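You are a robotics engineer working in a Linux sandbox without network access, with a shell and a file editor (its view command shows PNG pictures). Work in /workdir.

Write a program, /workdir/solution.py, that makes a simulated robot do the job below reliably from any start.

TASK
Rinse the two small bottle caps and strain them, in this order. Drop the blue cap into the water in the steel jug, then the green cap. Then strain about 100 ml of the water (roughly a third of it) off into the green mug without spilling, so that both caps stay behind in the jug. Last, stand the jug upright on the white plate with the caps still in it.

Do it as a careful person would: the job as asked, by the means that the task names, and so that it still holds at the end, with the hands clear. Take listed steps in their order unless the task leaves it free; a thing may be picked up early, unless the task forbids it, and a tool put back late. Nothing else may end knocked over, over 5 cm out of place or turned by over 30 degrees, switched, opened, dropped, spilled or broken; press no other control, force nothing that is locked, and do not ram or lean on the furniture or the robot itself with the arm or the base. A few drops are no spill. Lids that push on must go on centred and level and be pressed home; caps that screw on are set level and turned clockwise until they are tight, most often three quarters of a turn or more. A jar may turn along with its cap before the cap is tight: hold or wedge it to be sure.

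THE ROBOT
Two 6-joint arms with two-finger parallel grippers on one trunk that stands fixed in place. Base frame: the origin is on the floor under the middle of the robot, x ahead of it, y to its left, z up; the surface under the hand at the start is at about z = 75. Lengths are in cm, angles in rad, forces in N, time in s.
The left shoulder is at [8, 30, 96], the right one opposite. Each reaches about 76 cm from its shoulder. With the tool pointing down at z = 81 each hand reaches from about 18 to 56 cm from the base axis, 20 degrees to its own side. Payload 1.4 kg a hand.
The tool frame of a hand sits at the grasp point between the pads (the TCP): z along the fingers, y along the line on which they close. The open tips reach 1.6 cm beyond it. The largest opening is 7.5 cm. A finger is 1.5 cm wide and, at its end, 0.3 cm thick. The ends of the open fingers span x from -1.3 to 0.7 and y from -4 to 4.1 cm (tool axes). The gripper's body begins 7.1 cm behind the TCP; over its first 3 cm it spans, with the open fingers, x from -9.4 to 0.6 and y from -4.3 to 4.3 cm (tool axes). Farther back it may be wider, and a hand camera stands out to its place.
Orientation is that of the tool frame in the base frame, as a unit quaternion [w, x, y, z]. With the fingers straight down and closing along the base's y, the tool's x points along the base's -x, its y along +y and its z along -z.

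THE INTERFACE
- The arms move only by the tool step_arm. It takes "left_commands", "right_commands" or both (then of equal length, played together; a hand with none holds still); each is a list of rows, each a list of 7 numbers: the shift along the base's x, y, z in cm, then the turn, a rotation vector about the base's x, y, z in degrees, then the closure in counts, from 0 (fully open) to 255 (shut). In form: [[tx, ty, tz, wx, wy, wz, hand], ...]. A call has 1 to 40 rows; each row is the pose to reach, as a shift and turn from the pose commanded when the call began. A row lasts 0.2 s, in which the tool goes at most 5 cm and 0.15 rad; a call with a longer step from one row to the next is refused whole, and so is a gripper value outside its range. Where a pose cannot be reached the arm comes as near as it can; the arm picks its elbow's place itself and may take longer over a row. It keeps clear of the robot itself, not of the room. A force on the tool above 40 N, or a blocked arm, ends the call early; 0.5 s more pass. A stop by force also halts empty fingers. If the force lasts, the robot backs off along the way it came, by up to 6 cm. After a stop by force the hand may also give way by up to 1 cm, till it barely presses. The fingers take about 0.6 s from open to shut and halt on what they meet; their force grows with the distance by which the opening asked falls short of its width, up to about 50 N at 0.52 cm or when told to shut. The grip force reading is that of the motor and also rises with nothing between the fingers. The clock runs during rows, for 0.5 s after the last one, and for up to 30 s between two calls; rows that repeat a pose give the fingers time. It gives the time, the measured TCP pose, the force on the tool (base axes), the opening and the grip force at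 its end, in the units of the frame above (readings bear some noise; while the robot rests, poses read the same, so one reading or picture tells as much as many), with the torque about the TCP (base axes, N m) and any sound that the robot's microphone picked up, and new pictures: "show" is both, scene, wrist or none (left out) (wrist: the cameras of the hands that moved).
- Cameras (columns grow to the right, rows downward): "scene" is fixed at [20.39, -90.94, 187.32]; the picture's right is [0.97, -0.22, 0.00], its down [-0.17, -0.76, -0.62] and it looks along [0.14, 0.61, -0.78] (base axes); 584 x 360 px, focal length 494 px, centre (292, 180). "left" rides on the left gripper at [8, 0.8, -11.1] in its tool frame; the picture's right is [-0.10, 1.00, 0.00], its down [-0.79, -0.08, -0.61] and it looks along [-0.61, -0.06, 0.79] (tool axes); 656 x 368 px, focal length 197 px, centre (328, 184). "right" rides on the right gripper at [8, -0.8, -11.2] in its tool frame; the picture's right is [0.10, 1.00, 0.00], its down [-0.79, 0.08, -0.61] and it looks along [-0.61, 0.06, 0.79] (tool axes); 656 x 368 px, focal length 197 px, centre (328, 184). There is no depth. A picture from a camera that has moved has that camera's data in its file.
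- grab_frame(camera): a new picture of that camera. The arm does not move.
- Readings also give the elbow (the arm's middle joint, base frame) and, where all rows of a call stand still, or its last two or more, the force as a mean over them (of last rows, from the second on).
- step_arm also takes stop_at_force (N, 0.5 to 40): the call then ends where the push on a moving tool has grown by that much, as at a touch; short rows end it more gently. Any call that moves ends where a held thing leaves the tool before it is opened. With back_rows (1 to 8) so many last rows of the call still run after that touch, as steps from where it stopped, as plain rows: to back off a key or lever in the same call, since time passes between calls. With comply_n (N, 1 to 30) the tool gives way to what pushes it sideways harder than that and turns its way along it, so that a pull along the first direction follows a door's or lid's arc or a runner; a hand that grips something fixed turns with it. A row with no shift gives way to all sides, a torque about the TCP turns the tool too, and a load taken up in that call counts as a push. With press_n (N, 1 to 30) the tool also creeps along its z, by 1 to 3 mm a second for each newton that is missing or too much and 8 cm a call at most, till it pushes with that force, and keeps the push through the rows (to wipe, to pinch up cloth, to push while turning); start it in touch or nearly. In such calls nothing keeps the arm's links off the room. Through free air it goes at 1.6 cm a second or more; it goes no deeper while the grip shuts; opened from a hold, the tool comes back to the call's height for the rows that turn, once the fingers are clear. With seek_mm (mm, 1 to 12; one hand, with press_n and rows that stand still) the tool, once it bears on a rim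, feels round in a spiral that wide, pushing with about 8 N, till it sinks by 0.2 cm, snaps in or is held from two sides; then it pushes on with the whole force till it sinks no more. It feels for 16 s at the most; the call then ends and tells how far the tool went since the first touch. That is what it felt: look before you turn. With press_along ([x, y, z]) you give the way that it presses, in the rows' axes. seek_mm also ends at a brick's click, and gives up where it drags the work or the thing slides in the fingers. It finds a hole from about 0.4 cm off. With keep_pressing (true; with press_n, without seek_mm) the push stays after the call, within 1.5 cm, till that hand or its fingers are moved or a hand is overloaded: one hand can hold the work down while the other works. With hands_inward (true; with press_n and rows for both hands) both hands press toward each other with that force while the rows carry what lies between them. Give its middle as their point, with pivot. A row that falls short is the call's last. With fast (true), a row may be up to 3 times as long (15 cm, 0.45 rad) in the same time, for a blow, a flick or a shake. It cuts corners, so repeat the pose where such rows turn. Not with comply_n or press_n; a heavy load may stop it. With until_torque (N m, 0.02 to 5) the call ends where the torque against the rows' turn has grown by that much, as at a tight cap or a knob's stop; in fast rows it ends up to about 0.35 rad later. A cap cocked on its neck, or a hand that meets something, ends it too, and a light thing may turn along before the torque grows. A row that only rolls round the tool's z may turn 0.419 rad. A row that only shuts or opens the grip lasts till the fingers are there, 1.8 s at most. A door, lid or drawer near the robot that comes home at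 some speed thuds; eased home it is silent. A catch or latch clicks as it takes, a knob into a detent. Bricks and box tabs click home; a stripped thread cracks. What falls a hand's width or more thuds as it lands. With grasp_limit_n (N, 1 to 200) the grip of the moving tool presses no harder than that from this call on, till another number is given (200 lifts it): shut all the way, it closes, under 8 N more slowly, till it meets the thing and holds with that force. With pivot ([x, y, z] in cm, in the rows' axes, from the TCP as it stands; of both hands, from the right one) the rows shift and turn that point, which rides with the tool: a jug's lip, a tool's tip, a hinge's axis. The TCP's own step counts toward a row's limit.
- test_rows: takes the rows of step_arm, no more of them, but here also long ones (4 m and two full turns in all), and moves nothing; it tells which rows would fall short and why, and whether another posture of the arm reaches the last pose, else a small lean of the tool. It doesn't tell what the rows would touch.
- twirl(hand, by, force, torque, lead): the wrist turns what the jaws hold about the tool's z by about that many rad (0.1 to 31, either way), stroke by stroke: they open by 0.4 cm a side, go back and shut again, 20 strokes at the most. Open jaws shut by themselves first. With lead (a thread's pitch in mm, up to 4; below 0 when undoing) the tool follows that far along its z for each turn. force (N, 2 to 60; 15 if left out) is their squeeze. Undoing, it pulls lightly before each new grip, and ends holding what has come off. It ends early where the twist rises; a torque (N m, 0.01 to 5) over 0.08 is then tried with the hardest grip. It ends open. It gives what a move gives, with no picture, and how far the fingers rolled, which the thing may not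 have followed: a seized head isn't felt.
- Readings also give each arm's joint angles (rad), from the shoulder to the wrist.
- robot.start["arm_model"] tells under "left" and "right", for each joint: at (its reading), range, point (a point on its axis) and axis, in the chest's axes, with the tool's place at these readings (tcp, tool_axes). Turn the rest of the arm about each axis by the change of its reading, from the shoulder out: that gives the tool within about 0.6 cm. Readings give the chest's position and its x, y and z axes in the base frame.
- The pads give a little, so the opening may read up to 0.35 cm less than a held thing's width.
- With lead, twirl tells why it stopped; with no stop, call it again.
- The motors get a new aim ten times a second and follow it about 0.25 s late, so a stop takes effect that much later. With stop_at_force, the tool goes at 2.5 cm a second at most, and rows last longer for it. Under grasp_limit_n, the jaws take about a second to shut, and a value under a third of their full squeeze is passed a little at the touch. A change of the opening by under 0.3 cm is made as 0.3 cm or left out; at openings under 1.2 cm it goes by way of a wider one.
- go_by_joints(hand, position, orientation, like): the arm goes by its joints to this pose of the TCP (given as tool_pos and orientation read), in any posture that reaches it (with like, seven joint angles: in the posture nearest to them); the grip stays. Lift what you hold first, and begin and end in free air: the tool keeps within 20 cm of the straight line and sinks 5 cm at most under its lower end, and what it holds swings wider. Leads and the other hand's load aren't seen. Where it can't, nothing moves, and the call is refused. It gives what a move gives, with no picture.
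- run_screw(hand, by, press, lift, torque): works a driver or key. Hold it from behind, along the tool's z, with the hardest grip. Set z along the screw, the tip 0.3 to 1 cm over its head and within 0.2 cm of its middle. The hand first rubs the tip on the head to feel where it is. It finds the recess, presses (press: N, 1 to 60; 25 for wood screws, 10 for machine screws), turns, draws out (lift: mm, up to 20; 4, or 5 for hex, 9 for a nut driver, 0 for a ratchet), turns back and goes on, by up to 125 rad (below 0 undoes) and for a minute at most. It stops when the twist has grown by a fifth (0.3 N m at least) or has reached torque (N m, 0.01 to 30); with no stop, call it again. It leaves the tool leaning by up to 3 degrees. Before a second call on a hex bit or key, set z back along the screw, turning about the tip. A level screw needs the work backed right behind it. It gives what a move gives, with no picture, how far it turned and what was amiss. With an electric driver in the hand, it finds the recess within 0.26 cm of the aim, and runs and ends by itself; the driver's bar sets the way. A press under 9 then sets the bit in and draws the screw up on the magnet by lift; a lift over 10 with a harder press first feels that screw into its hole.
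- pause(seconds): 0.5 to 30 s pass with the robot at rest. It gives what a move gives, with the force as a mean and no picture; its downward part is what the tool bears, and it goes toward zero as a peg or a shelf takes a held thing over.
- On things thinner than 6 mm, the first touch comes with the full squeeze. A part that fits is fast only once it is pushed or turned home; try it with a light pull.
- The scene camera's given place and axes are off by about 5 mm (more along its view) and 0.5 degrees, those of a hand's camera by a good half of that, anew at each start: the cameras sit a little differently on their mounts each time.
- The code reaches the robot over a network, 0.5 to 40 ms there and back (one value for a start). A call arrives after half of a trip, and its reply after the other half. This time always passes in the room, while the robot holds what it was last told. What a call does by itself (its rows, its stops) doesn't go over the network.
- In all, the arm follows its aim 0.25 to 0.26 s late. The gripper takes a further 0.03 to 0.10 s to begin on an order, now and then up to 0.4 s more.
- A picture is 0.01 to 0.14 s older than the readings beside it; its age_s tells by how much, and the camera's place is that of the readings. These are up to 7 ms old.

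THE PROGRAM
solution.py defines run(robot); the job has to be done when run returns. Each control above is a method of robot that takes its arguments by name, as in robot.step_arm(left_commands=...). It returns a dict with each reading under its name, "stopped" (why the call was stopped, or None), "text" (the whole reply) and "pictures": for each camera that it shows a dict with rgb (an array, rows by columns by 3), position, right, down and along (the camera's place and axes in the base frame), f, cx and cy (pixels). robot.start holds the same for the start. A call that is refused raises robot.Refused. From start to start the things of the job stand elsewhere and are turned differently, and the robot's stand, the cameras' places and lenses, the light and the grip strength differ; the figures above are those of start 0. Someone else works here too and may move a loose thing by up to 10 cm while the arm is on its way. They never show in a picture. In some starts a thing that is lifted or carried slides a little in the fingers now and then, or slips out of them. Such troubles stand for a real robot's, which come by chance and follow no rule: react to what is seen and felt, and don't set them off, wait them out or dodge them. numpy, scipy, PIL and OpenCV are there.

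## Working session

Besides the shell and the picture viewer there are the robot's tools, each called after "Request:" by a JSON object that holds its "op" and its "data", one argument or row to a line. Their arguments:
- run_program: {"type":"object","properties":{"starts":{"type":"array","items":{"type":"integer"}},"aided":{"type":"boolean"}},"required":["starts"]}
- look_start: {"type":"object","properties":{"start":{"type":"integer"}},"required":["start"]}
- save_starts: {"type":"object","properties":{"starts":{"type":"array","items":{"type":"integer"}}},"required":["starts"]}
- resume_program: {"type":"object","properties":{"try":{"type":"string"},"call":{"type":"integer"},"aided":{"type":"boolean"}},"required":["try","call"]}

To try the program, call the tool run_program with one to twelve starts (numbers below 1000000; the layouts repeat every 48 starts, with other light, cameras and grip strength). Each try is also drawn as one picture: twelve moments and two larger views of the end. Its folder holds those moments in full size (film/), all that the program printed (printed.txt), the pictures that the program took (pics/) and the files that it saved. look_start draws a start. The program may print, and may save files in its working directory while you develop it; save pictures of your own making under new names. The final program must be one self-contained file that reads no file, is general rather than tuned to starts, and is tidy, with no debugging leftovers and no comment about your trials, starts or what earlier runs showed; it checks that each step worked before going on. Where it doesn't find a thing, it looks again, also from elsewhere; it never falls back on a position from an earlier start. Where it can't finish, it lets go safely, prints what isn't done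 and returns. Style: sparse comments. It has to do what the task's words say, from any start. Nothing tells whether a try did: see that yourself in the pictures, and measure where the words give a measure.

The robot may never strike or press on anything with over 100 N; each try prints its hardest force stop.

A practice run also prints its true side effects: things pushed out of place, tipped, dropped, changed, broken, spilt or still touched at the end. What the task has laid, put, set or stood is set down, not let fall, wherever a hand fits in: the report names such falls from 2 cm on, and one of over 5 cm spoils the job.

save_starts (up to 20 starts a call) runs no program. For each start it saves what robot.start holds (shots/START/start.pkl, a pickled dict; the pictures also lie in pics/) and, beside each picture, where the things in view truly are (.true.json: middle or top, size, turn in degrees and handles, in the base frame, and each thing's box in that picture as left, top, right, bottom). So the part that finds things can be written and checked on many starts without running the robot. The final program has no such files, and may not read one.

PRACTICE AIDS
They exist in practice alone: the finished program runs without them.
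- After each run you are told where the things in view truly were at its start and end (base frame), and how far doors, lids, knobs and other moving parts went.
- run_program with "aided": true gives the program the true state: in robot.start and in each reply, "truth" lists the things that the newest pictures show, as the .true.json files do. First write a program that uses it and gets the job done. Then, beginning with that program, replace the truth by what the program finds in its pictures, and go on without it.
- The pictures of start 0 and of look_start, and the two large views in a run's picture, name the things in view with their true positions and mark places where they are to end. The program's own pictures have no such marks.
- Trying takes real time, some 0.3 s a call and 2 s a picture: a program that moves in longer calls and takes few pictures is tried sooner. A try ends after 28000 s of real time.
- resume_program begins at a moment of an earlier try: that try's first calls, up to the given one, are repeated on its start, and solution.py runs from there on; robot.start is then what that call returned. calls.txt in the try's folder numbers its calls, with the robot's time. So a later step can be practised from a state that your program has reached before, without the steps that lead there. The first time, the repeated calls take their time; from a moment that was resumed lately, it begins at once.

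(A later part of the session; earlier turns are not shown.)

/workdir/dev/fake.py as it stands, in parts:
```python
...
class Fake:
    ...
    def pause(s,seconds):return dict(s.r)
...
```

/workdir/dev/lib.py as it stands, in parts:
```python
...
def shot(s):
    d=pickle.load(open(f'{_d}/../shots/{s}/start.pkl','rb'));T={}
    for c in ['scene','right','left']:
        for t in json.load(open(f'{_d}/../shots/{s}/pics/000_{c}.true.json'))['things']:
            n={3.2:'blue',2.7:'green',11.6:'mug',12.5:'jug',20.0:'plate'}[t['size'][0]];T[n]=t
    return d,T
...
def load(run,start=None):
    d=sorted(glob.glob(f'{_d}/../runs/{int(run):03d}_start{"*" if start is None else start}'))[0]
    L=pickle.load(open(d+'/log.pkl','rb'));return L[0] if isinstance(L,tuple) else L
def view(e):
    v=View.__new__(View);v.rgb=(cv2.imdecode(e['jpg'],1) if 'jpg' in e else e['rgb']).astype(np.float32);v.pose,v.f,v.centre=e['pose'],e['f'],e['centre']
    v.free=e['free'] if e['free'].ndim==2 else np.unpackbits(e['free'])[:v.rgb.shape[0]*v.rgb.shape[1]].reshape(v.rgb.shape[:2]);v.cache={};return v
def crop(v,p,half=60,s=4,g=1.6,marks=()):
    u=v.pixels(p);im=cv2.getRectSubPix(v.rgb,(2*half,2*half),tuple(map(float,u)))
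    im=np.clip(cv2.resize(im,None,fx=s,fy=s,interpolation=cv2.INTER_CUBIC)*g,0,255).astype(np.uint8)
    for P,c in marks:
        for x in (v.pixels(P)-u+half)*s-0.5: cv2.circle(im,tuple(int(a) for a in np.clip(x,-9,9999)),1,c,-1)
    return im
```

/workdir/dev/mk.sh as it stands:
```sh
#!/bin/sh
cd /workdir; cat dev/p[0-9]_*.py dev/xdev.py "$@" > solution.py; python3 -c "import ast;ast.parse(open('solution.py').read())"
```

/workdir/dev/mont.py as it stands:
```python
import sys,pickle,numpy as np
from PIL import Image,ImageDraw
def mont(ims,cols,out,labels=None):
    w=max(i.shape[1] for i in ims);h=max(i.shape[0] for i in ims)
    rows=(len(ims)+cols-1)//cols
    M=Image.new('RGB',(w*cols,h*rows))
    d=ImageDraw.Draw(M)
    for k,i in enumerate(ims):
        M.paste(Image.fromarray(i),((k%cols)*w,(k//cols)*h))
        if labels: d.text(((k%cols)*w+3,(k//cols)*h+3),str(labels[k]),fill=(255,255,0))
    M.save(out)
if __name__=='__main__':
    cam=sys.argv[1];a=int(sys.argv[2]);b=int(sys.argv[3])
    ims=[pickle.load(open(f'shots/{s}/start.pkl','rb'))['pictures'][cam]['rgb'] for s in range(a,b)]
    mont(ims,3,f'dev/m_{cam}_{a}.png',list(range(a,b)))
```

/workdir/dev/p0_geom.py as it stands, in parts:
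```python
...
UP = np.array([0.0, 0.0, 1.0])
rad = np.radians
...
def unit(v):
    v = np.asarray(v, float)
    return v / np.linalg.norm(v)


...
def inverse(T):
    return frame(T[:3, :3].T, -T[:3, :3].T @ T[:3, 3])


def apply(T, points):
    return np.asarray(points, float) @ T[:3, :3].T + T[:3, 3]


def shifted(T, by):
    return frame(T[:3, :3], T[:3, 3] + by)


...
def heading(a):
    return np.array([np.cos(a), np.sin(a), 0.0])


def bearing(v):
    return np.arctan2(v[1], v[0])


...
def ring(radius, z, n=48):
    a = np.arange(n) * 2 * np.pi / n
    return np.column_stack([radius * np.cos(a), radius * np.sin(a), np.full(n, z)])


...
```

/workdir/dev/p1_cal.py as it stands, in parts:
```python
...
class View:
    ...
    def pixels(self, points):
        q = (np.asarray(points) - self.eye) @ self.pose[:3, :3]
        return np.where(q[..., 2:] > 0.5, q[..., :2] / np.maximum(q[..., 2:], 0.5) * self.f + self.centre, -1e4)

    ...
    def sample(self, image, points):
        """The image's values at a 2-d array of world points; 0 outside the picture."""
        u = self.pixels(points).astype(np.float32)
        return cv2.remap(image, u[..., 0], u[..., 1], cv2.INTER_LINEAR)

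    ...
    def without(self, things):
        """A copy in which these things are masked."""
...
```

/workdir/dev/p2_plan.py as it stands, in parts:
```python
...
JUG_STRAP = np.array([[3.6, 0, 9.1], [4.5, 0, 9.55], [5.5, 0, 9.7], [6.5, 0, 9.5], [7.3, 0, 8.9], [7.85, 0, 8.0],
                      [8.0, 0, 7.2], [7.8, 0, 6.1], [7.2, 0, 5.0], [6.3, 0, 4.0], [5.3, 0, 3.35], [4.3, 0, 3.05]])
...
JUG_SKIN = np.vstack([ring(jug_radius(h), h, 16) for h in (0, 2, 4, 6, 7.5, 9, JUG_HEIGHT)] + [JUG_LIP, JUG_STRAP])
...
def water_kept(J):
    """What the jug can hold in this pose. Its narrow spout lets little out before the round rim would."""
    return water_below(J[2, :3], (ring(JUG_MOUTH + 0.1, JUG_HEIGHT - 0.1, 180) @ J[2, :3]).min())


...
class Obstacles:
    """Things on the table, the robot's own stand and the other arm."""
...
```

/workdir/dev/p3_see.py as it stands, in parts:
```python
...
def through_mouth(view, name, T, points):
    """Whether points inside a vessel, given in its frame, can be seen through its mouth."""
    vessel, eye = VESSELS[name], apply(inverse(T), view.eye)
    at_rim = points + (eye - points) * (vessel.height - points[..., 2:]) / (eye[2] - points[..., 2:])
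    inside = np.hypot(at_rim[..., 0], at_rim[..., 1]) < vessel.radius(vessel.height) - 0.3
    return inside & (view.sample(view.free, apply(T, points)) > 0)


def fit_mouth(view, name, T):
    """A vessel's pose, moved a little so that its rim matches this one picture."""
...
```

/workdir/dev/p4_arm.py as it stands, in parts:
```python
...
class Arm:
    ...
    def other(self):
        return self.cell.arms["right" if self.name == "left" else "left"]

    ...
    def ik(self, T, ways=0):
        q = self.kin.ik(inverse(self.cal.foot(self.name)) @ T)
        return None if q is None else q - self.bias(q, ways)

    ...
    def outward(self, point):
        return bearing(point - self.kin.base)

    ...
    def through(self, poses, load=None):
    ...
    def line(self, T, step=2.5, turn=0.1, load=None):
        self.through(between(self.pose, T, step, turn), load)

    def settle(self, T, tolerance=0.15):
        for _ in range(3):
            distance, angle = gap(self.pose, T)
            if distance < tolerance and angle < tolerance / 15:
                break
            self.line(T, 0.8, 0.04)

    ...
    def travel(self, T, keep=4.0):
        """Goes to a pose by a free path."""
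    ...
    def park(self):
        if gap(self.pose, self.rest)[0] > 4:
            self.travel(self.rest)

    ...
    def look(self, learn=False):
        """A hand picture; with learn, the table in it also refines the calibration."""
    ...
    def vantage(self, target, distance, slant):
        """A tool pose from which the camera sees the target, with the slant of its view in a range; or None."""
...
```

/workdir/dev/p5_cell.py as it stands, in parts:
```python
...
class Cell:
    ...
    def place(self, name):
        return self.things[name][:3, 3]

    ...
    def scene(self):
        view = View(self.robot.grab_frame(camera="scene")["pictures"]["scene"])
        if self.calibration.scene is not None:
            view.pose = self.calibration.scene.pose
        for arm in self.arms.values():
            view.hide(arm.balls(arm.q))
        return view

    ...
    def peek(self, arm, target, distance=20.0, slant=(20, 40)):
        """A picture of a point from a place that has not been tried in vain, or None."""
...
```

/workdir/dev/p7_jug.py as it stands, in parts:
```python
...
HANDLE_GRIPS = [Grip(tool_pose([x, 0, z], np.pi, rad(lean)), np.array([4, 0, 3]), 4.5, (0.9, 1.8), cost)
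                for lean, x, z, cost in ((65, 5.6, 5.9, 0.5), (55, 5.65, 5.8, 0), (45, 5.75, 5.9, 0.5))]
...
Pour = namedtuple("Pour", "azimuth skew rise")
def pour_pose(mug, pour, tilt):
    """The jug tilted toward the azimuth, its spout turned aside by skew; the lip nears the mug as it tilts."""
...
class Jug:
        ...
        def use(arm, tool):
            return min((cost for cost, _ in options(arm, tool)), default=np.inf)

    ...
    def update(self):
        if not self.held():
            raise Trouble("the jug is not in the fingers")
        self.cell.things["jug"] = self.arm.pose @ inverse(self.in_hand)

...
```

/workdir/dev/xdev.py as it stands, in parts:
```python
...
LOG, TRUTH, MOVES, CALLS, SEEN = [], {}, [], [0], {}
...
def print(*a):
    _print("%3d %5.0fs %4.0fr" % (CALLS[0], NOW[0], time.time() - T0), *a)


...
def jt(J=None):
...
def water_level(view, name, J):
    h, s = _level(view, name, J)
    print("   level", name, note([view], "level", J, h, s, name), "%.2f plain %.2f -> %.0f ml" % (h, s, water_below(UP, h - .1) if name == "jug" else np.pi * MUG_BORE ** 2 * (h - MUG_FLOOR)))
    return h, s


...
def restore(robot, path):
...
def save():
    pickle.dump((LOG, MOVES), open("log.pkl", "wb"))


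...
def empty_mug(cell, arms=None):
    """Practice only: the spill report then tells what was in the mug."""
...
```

View /workdir/dev/v.png

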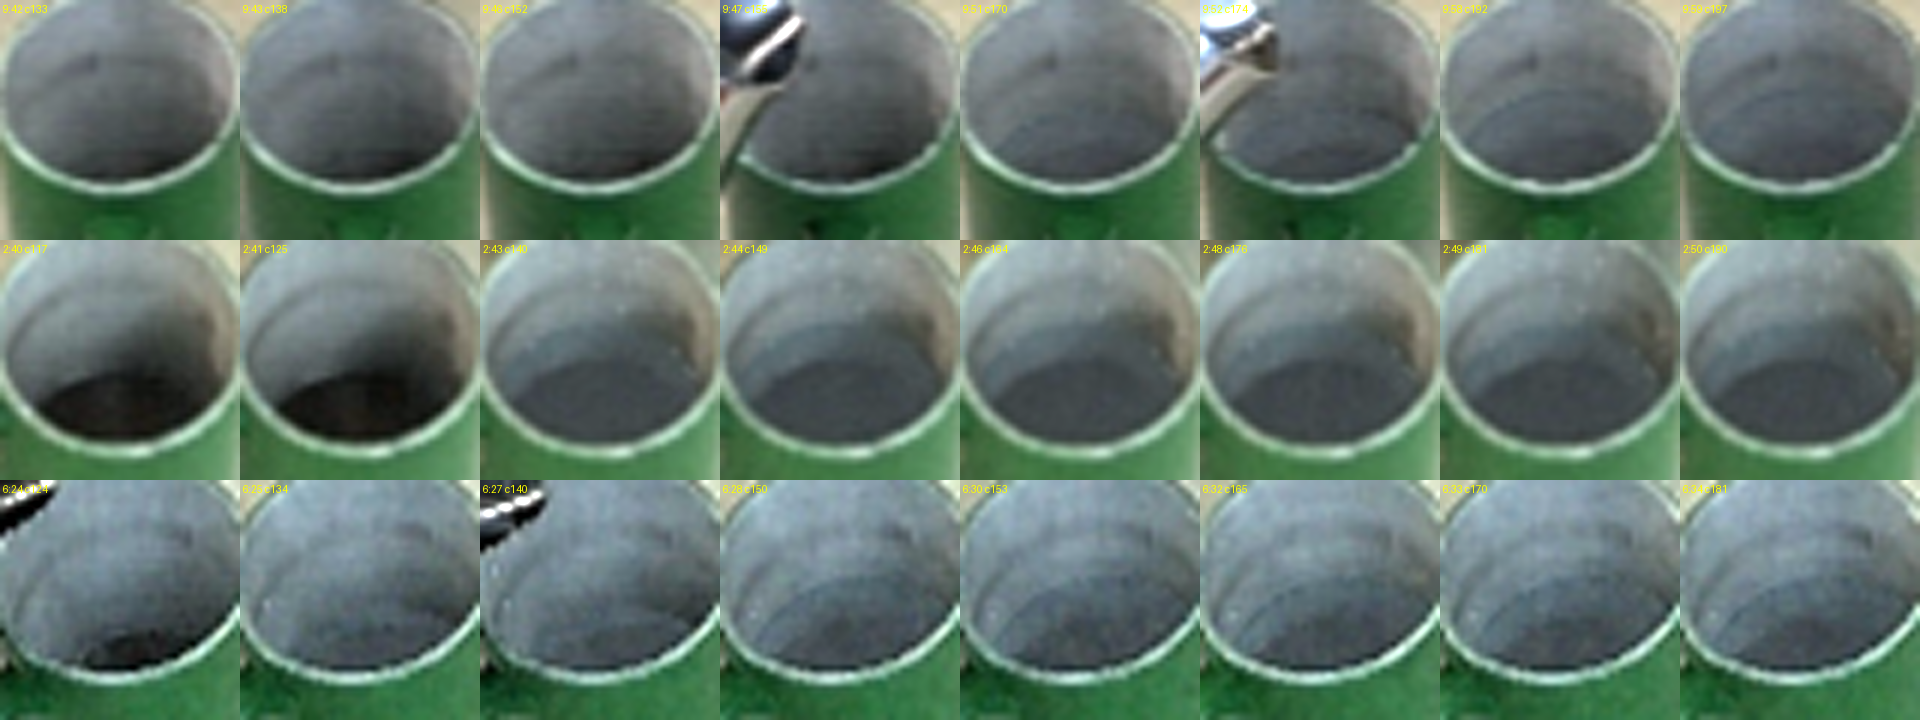

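```bash
cd /workdir && cat > dev/x12.py <<'E'


def run(robot):
    cell = restore(robot, "/workdir/runs/014_start9/s1.pkl")
    L, M = pickle.load(open("/workdir/runs/014_start9/log.pkl", "rb"))
    e = L[46]
    cell.things = dict(e["things"])
    for h, a in cell.arms.items():
        a.ways = [m for m in M if m["arm"] == h and m["call"] <= 152][-1]["ways"]
    jug = Jug(cell)
    arm = jug.arm = cell.arms["right"]
    jug.grip = HANDLE_GRIPS[1]
    arm.closure, arm.load, arm.load_at = 255, 0.456, apply(inverse(jug.grip.pose), [0, 0, 4])
    jug.in_hand = inverse(e["things"]["jug"]) @ e["tools"]["right"]
    mug = cell.place("mug")
    pour = Pour(arm.outward(mug) + rad(40), 0.0, 0.0)
    try:
        arm.look()
        cell.scene()
        eye = None
        for seed in range(30):
            cell.visits = [np.zeros(3)] * seed
            cell.things["jug"] = shifted(pour_pose(mug, pour, 0), heading(pour.azimuth) * 3)
            T = arm.other.vantage(mug + UP * 8, 22.0, rad([28, 40]))
            if T is None:
                continue
            eye = (T @ arm.other.mount)[:3, 3]
            balls = arm.other.balls(arm.other.ik(T))
            room = min(Obstacles({}, np.vstack([arm.balls(arm.ik(pour_pose(mug, pour, t) @ jug.in_hand)), np.column_stack([apply(pour_pose(mug, pour, t), JUG_SKIN), np.ones(len(JUG_SKIN))])])).room(balls) for t in rad([30, 50, 70]))
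            print("vantage", eye - mug, room)
            if room > 2 and (eye - mug) @ heading(pour.azimuth) > 3:
                break
        jug.update()
        arm.other.travel(T)
        arm.other.look(learn=True)
        at = 0
        for tilt in rad([20, 38, 44, 47, 49, 51, 53, 55, 57, 59, 61, 63, 66, 70, 80, 98]):
            step = rad(2.2 if tilt < rad(45) or tilt > rad(71) else 0.7)
            if tilt > rad(71) and at < rad(71):
                arm.other.park()
            poses = [pour_pose(mug, pour, t) @ jug.in_hand for t in np.linspace(at, tilt, int((tilt - at) / step) + 2)]
            try:
                arm.through(poses[1:], load=max(0.2, min(0.456, 0.456 - 0.008 * (np.degrees(tilt) - 50))))
                arm.settle(poses[-1], 0.12)
            except Trouble as t:
                print(t)
                break
            at = tilt
            if tilt > rad(45):
                cell.last = cell.robot.pause(seconds=2.5)
            jug.update()
            arm.look()
            cell.scene()
            v = arm.other.look()
            print("TILT %.0f" % np.degrees(tilt), len(LOG) - 1, jt(cell.things["jug"]), TRUTH["jug"].get("foot_top_z"), TRUTH["jug"].get("handles"))
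        save()
        arm.through([pour_pose(mug, pour, t) @ jug.in_hand for t in np.linspace(at, 0, 25)[1:]])
        jug.update()
        arm.look()
        cell.scene()
        cell.peek(arm.other, mug + UP * 8, 19.0, (20, 36))
        empty_mug(cell, [arm.other])
    finally:
        save()
E
dev/mk.sh dev/x12.py
```

```text
(no output)
```

Request:
{"op": "resume_program", "data": {
  "try": "014_start9",
  "call": 152,
  "aided": true
}}

```text
start 9: the program ran to its end; ended at 505 s after 93 calls; force stops 0; side effects: mug tipped; spilled 185 ml or g; mug was pushed out of place; mug is still touched; milk jug is still touched; something was spilt; picture: runs/018_start9/film.png
truly, at the start (base frame, cm): lid middle [27.6, 20.0, 75.6], turned -90.0 degrees; steel milk jug middle [35.3, 10.5, 80.5], turned 175.0 degrees; lid middle [21.6, -1.0, 75.5], turned -90.0 degrees; mug middle [41.3, -9.6, 79.7], turned -46.0 degrees; side plate middle [57.9, 17.7, 76.0], turned -82.0 degrees
truly, at the end (base frame, cm): steel milk jug middle [35.9, -21.6, 83.8], turned -107.0 degrees; mug middle [45.9, -8.7, 97.4], turned -119.0 degrees; side plate middle [57.9, 17.7, 76.0], turned -82.0 degrees
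   423s  900r TILT 53 23 true [37.4, -17.4, 89.5] yaw -107.0 tilt 53 (call 88) | believed [ 36.45 -17.18  89.73] yaw -107 tilt 52.9 [81.2, 97.8] [[36.7, -19.8, 95.3]]
 94   428s 1023r TILT 55 26 true [37.4, -17.5, 89.6] yaw -107.0 tilt 56 (call 94) | believed [ 36.46 -17.22  89.86] yaw -107 tilt 55.3 [81.4, 97.9] [[36.8, -19.6, 95.5]]
100   433s 1149r TILT 57 29 true [37.4, -17.4, 89.7] yaw -107.0 tilt 58 (call 100) | believed [ 36.43 -17.15  89.88] yaw -106 tilt 57.4 [81.5, 97.9] [[36.9, -19.3, 95.7]]
105   438s 1250r TILT 59 32 true [37.5, -17.4, 89.9] yaw -107.0 tilt 59 (call 105) | believed [ 36.49 -17.07  90.04] yaw -107 tilt 58.9 [81.7, 98.1] [[36.9, -19.1, 95.9]]
110   442s 1359r TILT 61 35 true [37.5, -17.3, 90.0] yaw -107.0 tilt 61 (call 110) | believed [ 36.52 -16.95  90.18] yaw -106 tilt 60.8 [81.9, 98.2] [[37.0, -18.8, 96.1]]
115   447s 1463r TILT 63 38 true [37.5, -17.2, 90.2] yaw -107.0 tilt 63 (call 115) | believed [ 36.65 -16.88  90.45] yaw -106 tilt 62.9 [82.2, 98.3] [[37.2, -18.6, 96.4]]
120   452s 1574r TILT 66 41 true [37.4, -17.2, 90.6] yaw -107.0 tilt 67 (call 120) | believed [ 36.55 -16.78  90.74] yaw -107 tilt 66.1 [82.6, 98.5] [[37.1, -18.2, 96.7]]
125   456s 1675r TILT 70 44 true [37.5, -16.9, 91.0] yaw -107.0 tilt 70 (call 125) | believed [ 36.61 -16.57  91.21] yaw -106 tilt 69.7 [83.3, 98.8] [[37.4, -17.6, 97.3]]
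126   464s 1797r the right arm cannot reach that far
131   477s 1894r emptying the mug with left -1.6636676870014178
135   489s 1943r    TRUTH mug went [41.3, -9.6, 79.7] -> [41.8, -10.2, 79.8]
135   489s 1943r    shut left 0.62 49.6
136   490s 1960r    TRUTH mug went [41.8, -10.2, 79.8] -> [41.1, -8.6, 82.0]
136   490s 1960r    off left [-0.81  1.23 -2.7 ] 4.8 deg load 0.00
137   496s 2024r    TRUTH mug went [41.1, -8.6, 82.0] -> [43.2, -11.5, 97.1]
137   496s 2024r    off left [ 0.27 -0.5  -2.76] 6.1 deg load 0.00
138   498s 2068r    TRUTH mug went [43.2, -11.5, 97.1] -> [43.3, -10.8, 97.4]
138   498s 2068r    off left [ 0.59 -0.2  -0.55] 7.1 deg load 0.00
139   500s 2103r    TRUTH mug went [43.3, -10.8, 97.4] -> [44.3, -9.9, 98.2]
139   500s 2103r    off left [ 0.11 -0.24  1.45] 7.7 deg load 0.00
140   501s 2121r    TRUTH mug went [44.3, -9.9, 98.2] -> [45.9, -8.7, 97.4]
140   501s 2121r    off left [ 0.06 -0.23  0.59] 4.8 deg load 0.00
141   505s 2137r mug {'name': 'mug', 'centre': [45.9, -8.7, 97.4], 'size': [11.6, 7.8, 9.5], 'yaw': -119.0, 'tilt': 98, 'foot_top_z': [92.4, 102.4], 'handles': [[42.7, -13.0, 96.8]]}
```

```bash
cd /workdir && grep "TILT\|vantage" runs/018_start9/printed.txt | cut -c1-150 | head -9; cat > dev/t47.py <<'E'
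import sys;sys.path.insert(0,'dev')
from lib import *
L=load(18,9)
ims=[];lab=[]
for i,e in enumerate(L):
    if e['tag']=='left':
        v=view(e);M=e['things']['mug'];J=e['things']['jug']
        h,p=water_level(v,'mug',M)
        t=np.degrees(np.arccos(J[2,2]))
        print(i,'tilt %.1f'%t,'level %.2f plain %.2f ml %.0f'%(h,p,np.pi*3.55**2*(h-.8)),'kept %.0f'%water_kept(J))
        ims.append(crop(v,M[:3,3]+UP*9,55,3,1.5));lab.append(f"{i} {t:.0f}")
mont(ims,6,'dev/v.png',lab)
E
python3 dev/t47.py
```

```text
 50     0s  522r vantage [ 3.61 12.13 26.17] 5.813250103387469
 57   398s  582r TILT 20 5 true [36.5, -20.4, 86.3] yaw -107.0 tilt 20 (call 57) | believed [ 35.52 -20.34  86.48] yaw -107 tilt 19.8 [79.0, 93.6] [[3
 62   401s  630r TILT 38 8 true [37.5, -17.4, 88.7] yaw -107.0 tilt 38 (call 62) | believed [ 36.46 -17.28  88.89] yaw -107 tilt 37.9 [80.5, 96.9] [[3
 68   404s  672r TILT 44 11 true [37.4, -17.5, 89.0] yaw -107.0 tilt 44 (call 68) | believed [ 36.43 -17.32  89.26] yaw -107 tilt 44.0 [80.7, 97.4] [[
 73   409s  708r TILT 47 14 true [37.4, -17.5, 89.1] yaw -107.0 tilt 47 (call 73) | believed [ 36.47 -17.28  89.34] yaw -106 tilt 47.0 [80.8, 97.5] [[
 78   414s  743r TILT 49 17 true [37.3, -17.6, 89.2] yaw -107.0 tilt 49 (call 78) | believed [ 36.39 -17.38  89.43] yaw -107 tilt 49.1 [80.9, 97.6] [[
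 83   418s  809r TILT 51 20 true [37.4, -17.5, 89.5] yaw -107.0 tilt 51 (call 83) | believed [ 36.38 -17.22  89.67] yaw -106 tilt 51.2 [81.1, 97.8] [[
 88   423s  900r TILT 53 23 true [37.4, -17.4, 89.5] yaw -107.0 tilt 53 (call 88) | believed [ 36.45 -17.18  89.73] yaw -107 tilt 52.9 [81.2, 97.8] [[
 94   428s 1023r TILT 55 26 true [37.4, -17.5, 89.6] yaw -107.0 tilt 56 (call 94) | believed [ 36.46 -17.22  89.86] yaw -107 tilt 55.3 [81.4, 97.9] [[
2 tilt 0.3 level 0.74 plain 0.22 ml -2 kept 459
5 tilt 19.8 level 0.68 plain 0.61 ml -5 kept 414
8 tilt 37.9 level 5.55 plain 0.48 ml 188 kept 357
11 tilt 44.0 level 0.61 plain 0.36 ml -7 kept 329
14 tilt 47.0 level 0.80 plain 0.31 ml -0 kept 313
17 tilt 49.1 level 0.64 plain 0.72 ml -6 kept 300
20 tilt 51.2 level 5.54 plain 0.29 ml 188 kept 285
23 tilt 52.9 level 1.43 plain 0.63 ml 25 kept 272
26 tilt 55.3 level 2.00 plain 0.94 ml 47 kept 251
29 tilt 57.4 level 2.57 plain 1.52 ml 70 kept 231
32 tilt 58.9 level 2.92 plain 1.32 ml 84 kept 218
35 tilt 60.8 level 3.50 plain 1.47 ml 107 kept 200
38 tilt 62.9 level 3.80 plain 1.06 ml 119 kept 182
41 tilt 66.1 level 4.71 plain 2.22 ml 155 kept 154
44 tilt 69.7 level 5.47 plain 1.66 ml 185 kept 123
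47 tilt 1.3 level 5.47 plain 1.80 ml 185 kept 457
```

```bash
cd /workdir && cat > dev/t48.py <<'E'
import sys;sys.path.insert(0,'dev')
from lib import *
L=load(18,9)
ims=[];lab=[]
for i,e in enumerate(L):
    if e['tag']=='right' and i in(0,3,6,12,24,33,42,45):
        v=view(e);J=e['things']['jug']
        t=np.degrees(np.arccos(J[2,2]))
        ims.append(crop(v,apply(J,[6,0,4.6]),78,3,1.4,[(apply(J,ring(4.3,0,24)),(255,0,0)),(apply(J,JUG_STRAP),(255,255,0))] if i in(0,45) else ()));lab.append(f"{i} {t:.0f}")
mont(ims,4,'dev/v.png',lab)
E
python3 dev/t48.py && echo ok
```

```text
ok
```

View /workdir/dev/v.png

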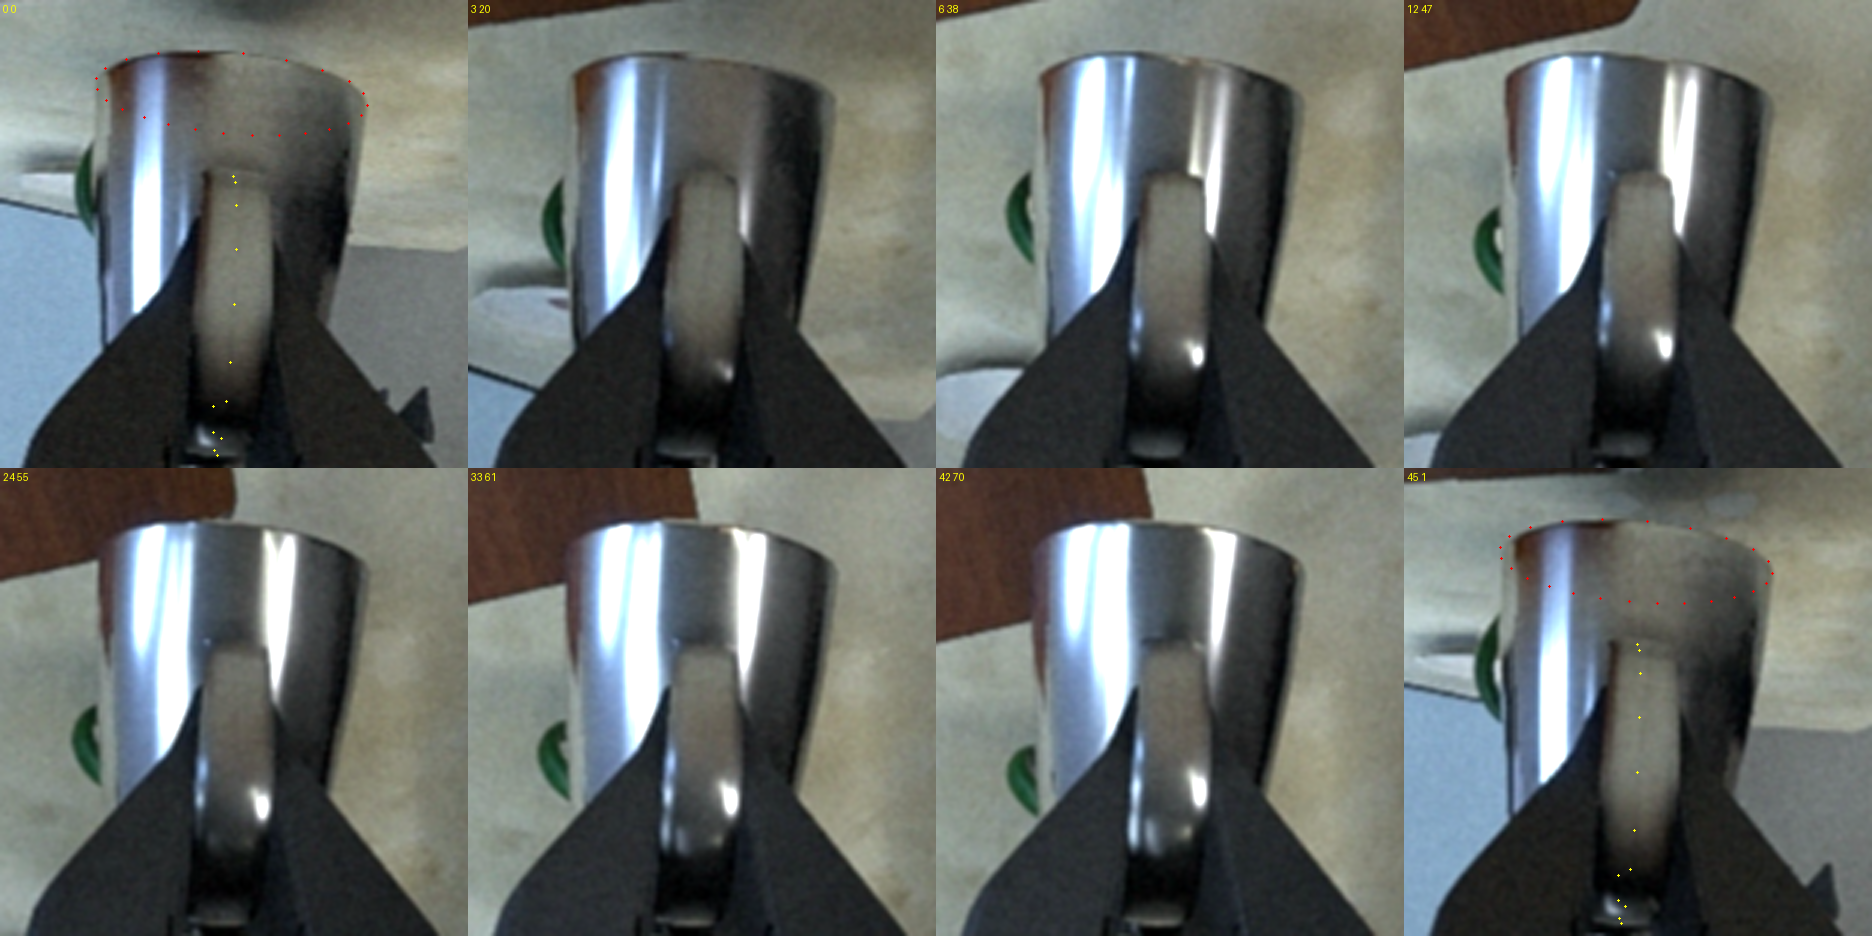

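```bash
cd /workdir && cat > dev/t49.py <<'E'
import sys;sys.path.insert(0,'dev')
from lib import *
def cases():
    L=load(18,9);vol=dict(zip(range(16),[0,0,0,0,0,0,12,26,49,70,84,103,121,152,185,185]))
    for i,e in enumerate(L):
        if e['tag']!='right': yield '18',i,e,vol[min(i//3,15)]
    for i,e in enumerate(load(14,9)):
        if i>=19: yield '9',i,e,0 if i<48 else 108 if i<53 else 156
    for i,e in enumerate(load(14,2)):
        if i>=19: yield '2',i,e,0 if i<42 else 121
    for i,e in enumerate(load(13,6)):
        if i>=20: yield '6',i,e,0 if i<25 else -1 if i<28 else -2
if __name__=='__main__':
  for r,i,e,ml in cases():
    v=view(e);M=e['things']['mug'];d=v.eye-M[:3,3]-UP*9
    sl=np.degrees(np.arccos(unit(d)[2]));u=v.pixels(M[:3,3]+UP*9)
    if sl>55 or not(20<u[0]<630 and 20<u[1]<340) or (r=='18' and e['tag']!='scene'):continue
    h,p=water_level(v.without({'jug':e['things']['jug']}) if e['things']['jug'][2,2]>.99 else v,'mug',M)
    if ml or p>.5: print(r,i,e['tag'],'slant %.0f dist %.0f f %.0f'%(sl,np.linalg.norm(d),v.f),'true',ml,'level %.2f plain %.2f ml %.0f'%(h,p,np.pi*3.55**2*(h-.8)))
E
python3 dev/t49.py; python3 - <<'E'
import sys;sys.path.insert(0,'dev')
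from lib import *
for s in range(36):
    d,T=shot(s);p=d['pictures']['scene'];m=np.array(T['mug']['centre'])+[0,0,4.5];x=np.array(p['position'])-m
    print(s,'cam',np.round(p['position']),'mug',m[:2],'slant %.0f px/cm %.1f'%(np.degrees(np.arccos(unit(x)[2])),p['f']/np.linalg.norm(x)),end=' | ' if s%2==0 else '\n')
E
```

```text
18 16 scene slant 37 dist 91 f 482 true 0 level 5.54 plain 0.52 ml 188
18 19 scene slant 37 dist 91 f 482 true 12 level 5.52 plain 0.09 ml 187
18 22 scene slant 37 dist 91 f 482 true 26 level 1.32 plain 0.39 ml 21
18 25 scene slant 37 dist 91 f 482 true 49 level 2.00 plain 0.72 ml 47
18 28 scene slant 37 dist 91 f 482 true 70 level 2.54 plain 0.70 ml 69
18 31 scene slant 37 dist 91 f 482 true 84 level 3.07 plain 0.17 ml 90
18 34 scene slant 37 dist 91 f 482 true 103 level 3.34 plain 0.39 ml 101
18 37 scene slant 37 dist 91 f 482 true 121 level 3.74 plain 0.11 ml 116
18 40 scene slant 37 dist 91 f 482 true 152 level 4.82 plain 0.80 ml 159
18 43 scene slant 37 dist 91 f 482 true 185 level 2.98 plain 0.15 ml 86
18 46 scene slant 37 dist 91 f 482 true 185 level 5.36 plain 0.42 ml 180
9 25 left slant 54 dist 34 f 197 true 0 level 5.53 plain 1.40 ml 187
9 47 scene slant 37 dist 90 f 482 true 0 level 5.53 plain 0.50 ml 187
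9 48 left slant 3 dist 21 f 197 true 108 level 5.44 plain 0.19 ml 184
9 49 left slant 23 dist 24 f 197 true 108 level 0.78 plain 0.00 ml -1
9 50 left slant 30 dist 20 f 197 true 108 level 3.50 plain 0.74 ml 107
9 51 scene slant 37 dist 90 f 482 true 108 level 3.50 plain 0.45 ml 107
9 52 scene slant 37 dist 90 f 482 true 108 level 3.73 plain 0.21 ml 116
9 53 left slant 11 dist 21 f 197 true 156 level 5.49 plain 0.14 ml 186
9 54 left slant 14 dist 23 f 197 true 156 level 4.86 plain 0.89 ml 161
9 55 left slant 33 dist 28 f 197 true 156 level 4.63 plain 1.59 ml 152
9 56 left slant 17 dist 32 f 197 true 156 level 4.78 plain 0.07 ml 158
9 57 left slant 25 dist 20 f 197 true 156 level 4.69 plain 1.69 ml 154
9 58 scene slant 37 dist 90 f 482 true 156 level 4.78 plain 1.12 ml 157
9 59 scene slant 37 dist 90 f 482 true 156 level 4.86 plain 0.99 ml 161
2 28 scene slant 29 dist 85 f 455 true 0 level 0.63 plain 0.73 ml -7
2 35 scene slant 29 dist 85 f 455 true 0 level 0.62 plain 0.97 ml -7
2 38 scene slant 29 dist 85 f 455 true 0 level 0.63 plain 0.83 ml -7
2 40 scene slant 29 dist 85 f 455 true 0 level 0.62 plain 1.00 ml -7
2 41 scene slant 29 dist 85 f 455 true 0 level 0.65 plain 0.98 ml -6
2 42 left slant 49 dist 30 f 197 true 121 level 5.54 plain 0.82 ml 188
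2 43 scene slant 29 dist 85 f 455 true 121 level 3.75 plain 0.31 ml 117
2 44 scene slant 29 dist 85 f 455 true 121 level 3.86 plain 0.25 ml 121
2 45 left slant 48 dist 31 f 197 true 121 level 4.02 plain 0.14 ml 127
2 46 scene slant 29 dist 85 f 455 true 121 level 3.90 plain 0.08 ml 123
2 48 scene slant 29 dist 85 f 455 true 121 level 1.43 plain 0.19 ml 25
2 49 scene slant 29 dist 85 f 455 true 121 level 1.43 plain 0.22 ml 25
2 50 scene slant 29 dist 85 f 455 true 121 level 1.51 plain 0.27 ml 28
6 25 scene slant 34 dist 84 f 461 true -1 level 1.96 plain 0.76 ml 46
6 26 left slant 33 dist 27 f 197 true -1 level 1.69 plain 1.32 ml 35
6 27 scene slant 34 dist 84 f 461 true -1 level 1.86 plain 0.40 ml 42
6 28 scene slant 34 dist 84 f 461 true -2 level 3.48 plain 0.55 ml 106
6 29 left slant 33 dist 27 f 197 true -2 level 3.52 plain 1.18 ml 108
6 30 scene slant 34 dist 84 f 461 true -2 level 3.55 plain 0.66 ml 109
6 31 right slant 42 dist 24 f 197 true -2 level 3.59 plain 1.14 ml 110
6 32 scene slant 34 dist 84 f 461 true -2 level 3.45 plain 0.65 ml 105
6 33 scene slant 34 dist 84 f 461 true -2 level 3.58 plain 0.75 ml 110
6 34 scene slant 34 dist 84 f 461 true -2 level 3.51 plain 0.89 ml 107
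0 cam [ 20. -91. 187.] mug [ 43.5 -43. ] slant 27 px/cm 4.3 | 1 cam [ 67.  55. 151.] mug [ 45.1 -28.8] slant 52 px/cm 4.5
2 cam [ 78. -51. 158.] mug [ 55.6 -11.6] slant 32 px/cm 5.3 | 3 cam [ 76. -71. 192.] mug [ 58.3 -21.3] slant 26 px/cm 4.1
4 cam [ 80.  37. 165.] mug [ 50.6 -29.5] slant 42 px/cm 4.5 | 5 cam [ 84.  46. 158.] mug [ 44.9 -29.4] slant 49 px/cm 4.0
6 cam [ 88. -43. 152.] mug [ 50.  -16.6] slant 34 px/cm 5.6 | 7 cam [ 80.  47. 155.] mug [ 54.9 -33.5] slant 50 px/cm 3.7
8 cam [ 29. -55. 160.] mug [48.1  3. ] slant 39 px/cm 3.7 | 9 cam [ 79. -45. 155.] mug [41.3 -9.6] slant 36 px/cm 5.5
10 cam [ 77. -26. 168.] mug [47.4 -9.6] slant 22 px/cm 5.1 | 11 cam [ 95. -22. 161.] mug [ 66.7 -11.1] slant 21 px/cm 4.5
12 cam [ 92.  73. 141.] mug [ 53.  -11.5] slant 59 px/cm 3.4 | 13 cam [ 42. -47. 167.] mug [ 56.9 -12.7] slant 25 px/cm 5.0
14 cam [ 73. -43. 161.] mug [ 48.4 -16.4] slant 25 px/cm 4.6 | 15 cam [ 84. -42. 153.] mug [ 47.3 -17.3] slant 33 px/cm 5.6
16 cam [ 67. -51. 163.] mug [ 57.  -12.8] slant 27 px/cm 5.6 | 17 cam [ 33. -44. 171.] mug [49.  -1.6] slant 28 px/cm 5.0
18 cam [ 87. -48. 154.] mug [ 50.7 -20.4] slant 33 px/cm 4.9 | 19 cam [ 80. -26. 168.] mug [ 53.5 -14.5] slant 19 px/cm 5.0
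20 cam [ 72.  65. 160.] mug [ 69.5 -23.4] slant 49 px/cm 3.2 | 21 cam [-15.  75. 187.] mug [ 48.8 -28. ] slant 50 px/cm 3.1
22 cam [ 69.  68. 148.] mug [ 55.2 -24.3] slant 56 px/cm 3.8 | 23 cam [ 92.  68. 144.] mug [ 57.8 -10.2] slant 55 px/cm 3.8
24 cam [ 76. -35. 164.] mug [ 49.3 -11.5] slant 24 px/cm 5.2 | 25 cam [ 74.  47. 157.] mug [ 49.4 -23.3] slant 46 px/cm 3.9
26 cam [ 70.  46. 165.] mug [ 51.3 -17.2] slant 39 px/cm 4.0 | 27 cam [ 74. -48. 156.] mug [ 52.9 -15.9] slant 29 px/cm 5.3
28 cam [ -5. 101. 157.] mug [ 54.5 -18.1] slant 61 px/cm 3.3 | 29 cam [ 85.  36. 164.] mug [ 51.3 -36.9] slant 45 px/cm 4.1
30 cam [ 55.  66. 146.] mug [ 66.9 -26.5] slant 57 px/cm 4.2 | 31 cam [ 44.  49. 169.] mug [ 54.7 -31.4] slant 44 px/cm 4.2
32 cam [ 77.  57. 152.] mug [ 49.5 -25.5] slant 52 px/cm 3.5 | 33 cam [ 76.  64. 139.] mug [ 46.7 -26.4] slant 60 px/cm 3.3
34 cam [ 77. -47. 165.] mug [ 56. -29.] slant 19 px/cm 4.7 | 35 cam [  9.  77. 139.] mug [ 49.3 -11. ] slant 60 px/cm 3.8
```

```bash
cd /workdir && cat > dev/t50.py <<'E'
import sys;sys.path.insert(0,'dev')
from lib import *
from t49 import cases
import matplotlib;matplotlib.use('Agg');import matplotlib.pyplot as plt
def wall(v,M):
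    T=fit_mouth(v,'mug',M);eye=apply(inverse(T),v.eye)
    hs=np.arange(0,9,0.05);a=bearing(eye)+np.pi+np.linspace(-1,1,41)
    P=np.dstack([3.55*np.cos(a)+0*hs[:,None],3.55*np.sin(a)+0*hs[:,None],hs[:,None]+0*a])
    return hs,v.sample(np.log(v.rgb+8),apply(T,P)),through_mouth(v,'mug',T,P)
want={('18',2),('18',20),('18',23),('18',26),('18',35),('9',19),('9',50),('9',57),('9',55),('9',51),('2',19),('2',20),('2',42),('2',48),('2',41),('6',26),('6',29),('6',31)}
fig,ax=plt.subplots(3,6,figsize=(20,10));ax=ax.ravel();k=0
for r,i,e,ml in cases():
    if (r,i) in want:
        v=view(e);M=e['things']['mug']
        if (r,i) in(('9',19),('2',19),('2',20)): M=e['notes'][0][1]
        hs,c,s=wall(v,M);m=(c*s[...,None]).sum(1)/np.where(s.sum(1)>8,s.sum(1),np.nan)[:,None]
        ax[k].plot(hs,m[:,2]-m[:,0],'b');ax[k].plot(hs,(m[:,1]-np.nanmax(m[:,1]))/3+.3,'g');ax[k].set_title(f"{r}:{i} {e['tag']} {ml} slant {np.degrees(np.arccos(unit(v.eye-M[:3,3]-UP*9)[2])):.0f}")
        ml={-1:40,-2:108}.get(ml,ml);ax[k].axvline(.8+ml/39.6,c='r');ax[k].set_xlim(0,9);ax[k].set_ylim(-.3,.4);k+=1
plt.tight_layout();plt.savefig('dev/v.png',dpi=90)
E
python3 dev/t50.py && echo ok
```

```text
Traceback (most recent call last):
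  File "/workdir/dev/t50.py", line 4, in <module>
    import matplotlib;matplotlib.use('Agg');import matplotlib.pyplot as plt
    ^^^^^^^^^^^^^^^^^
ModuleNotFoundError: No module named 'matplotlib'
```

```bash
cd /workdir && cat > dev/t50.py <<'E'
import sys;sys.path.insert(0,'dev')
from lib import *
from t49 import cases
def wall(v,M):
    T=fit_mouth(v,'mug',M);eye=apply(inverse(T),v.eye)
    hs=np.arange(0,9,0.05);a=bearing(eye)+np.pi+np.linspace(-1,1,41)
    P=np.dstack([3.55*np.cos(a)+0*hs[:,None],3.55*np.sin(a)+0*hs[:,None],hs[:,None]+0*a])
    return hs,v.sample(np.log(v.rgb+8),apply(T,P)),through_mouth(v,'mug',T,P)
want={('18',2),('18',20),('18',23),('18',26),('18',35),('9',19),('9',50),('9',57),('9',55),('9',51),('2',19),('2',20),('2',42),('2',48),('2',41),('6',26),('6',29),('6',31)}
ims=[];lab=[]
if __name__=='__main__':
  for r,i,e,ml in cases():
    if (r,i) in want:
        v=view(e);M=e['things']['mug']
        if (r,i) in(('9',19),('2',19),('2',20)): M=e['notes'][0][1]
        hs,c,s=wall(v,M);m=(c*s[...,None]).sum(1)/np.where(s.sum(1)>8,s.sum(1),np.nan)[:,None]
        im=np.full((360,310,3),255,np.uint8)
        u=np.exp(c)-8;u=np.clip(u/np.percentile(u,95)*230,0,255)*(.5+.5*s[...,None])
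        im[:,:82]=cv2.resize(u[::-1].astype(np.uint8),(82,360))
        ml={-1:40,-2:108}.get(ml,ml);y=int(360-40*(.8+ml/39.6));cv2.line(im,(82,y),(310,y),(255,0,0))
        for val,col in((m[:,2]-m[:,0],(0,0,255)),((m[:,1]-np.nanmax(m[:,1]))/4+.3,(0,140,0))):
            ok=np.isfinite(val);cv2.polylines(im,[np.int32(np.c_[170+val[ok]*400,360-40*hs[ok]])],False,col)
        cv2.line(im,(170,0),(170,360),(200,200,200))
        ims.append(im);lab.append(f"{r}:{i} {e['tag'][0]} {ml} s{np.degrees(np.arccos(unit(v.eye-M[:3,3]-UP*9)[2])):.0f}")
  mont(ims,6,'dev/v.png',lab)
E
python3 dev/t50.py && echo ok
```

```text
ok
```

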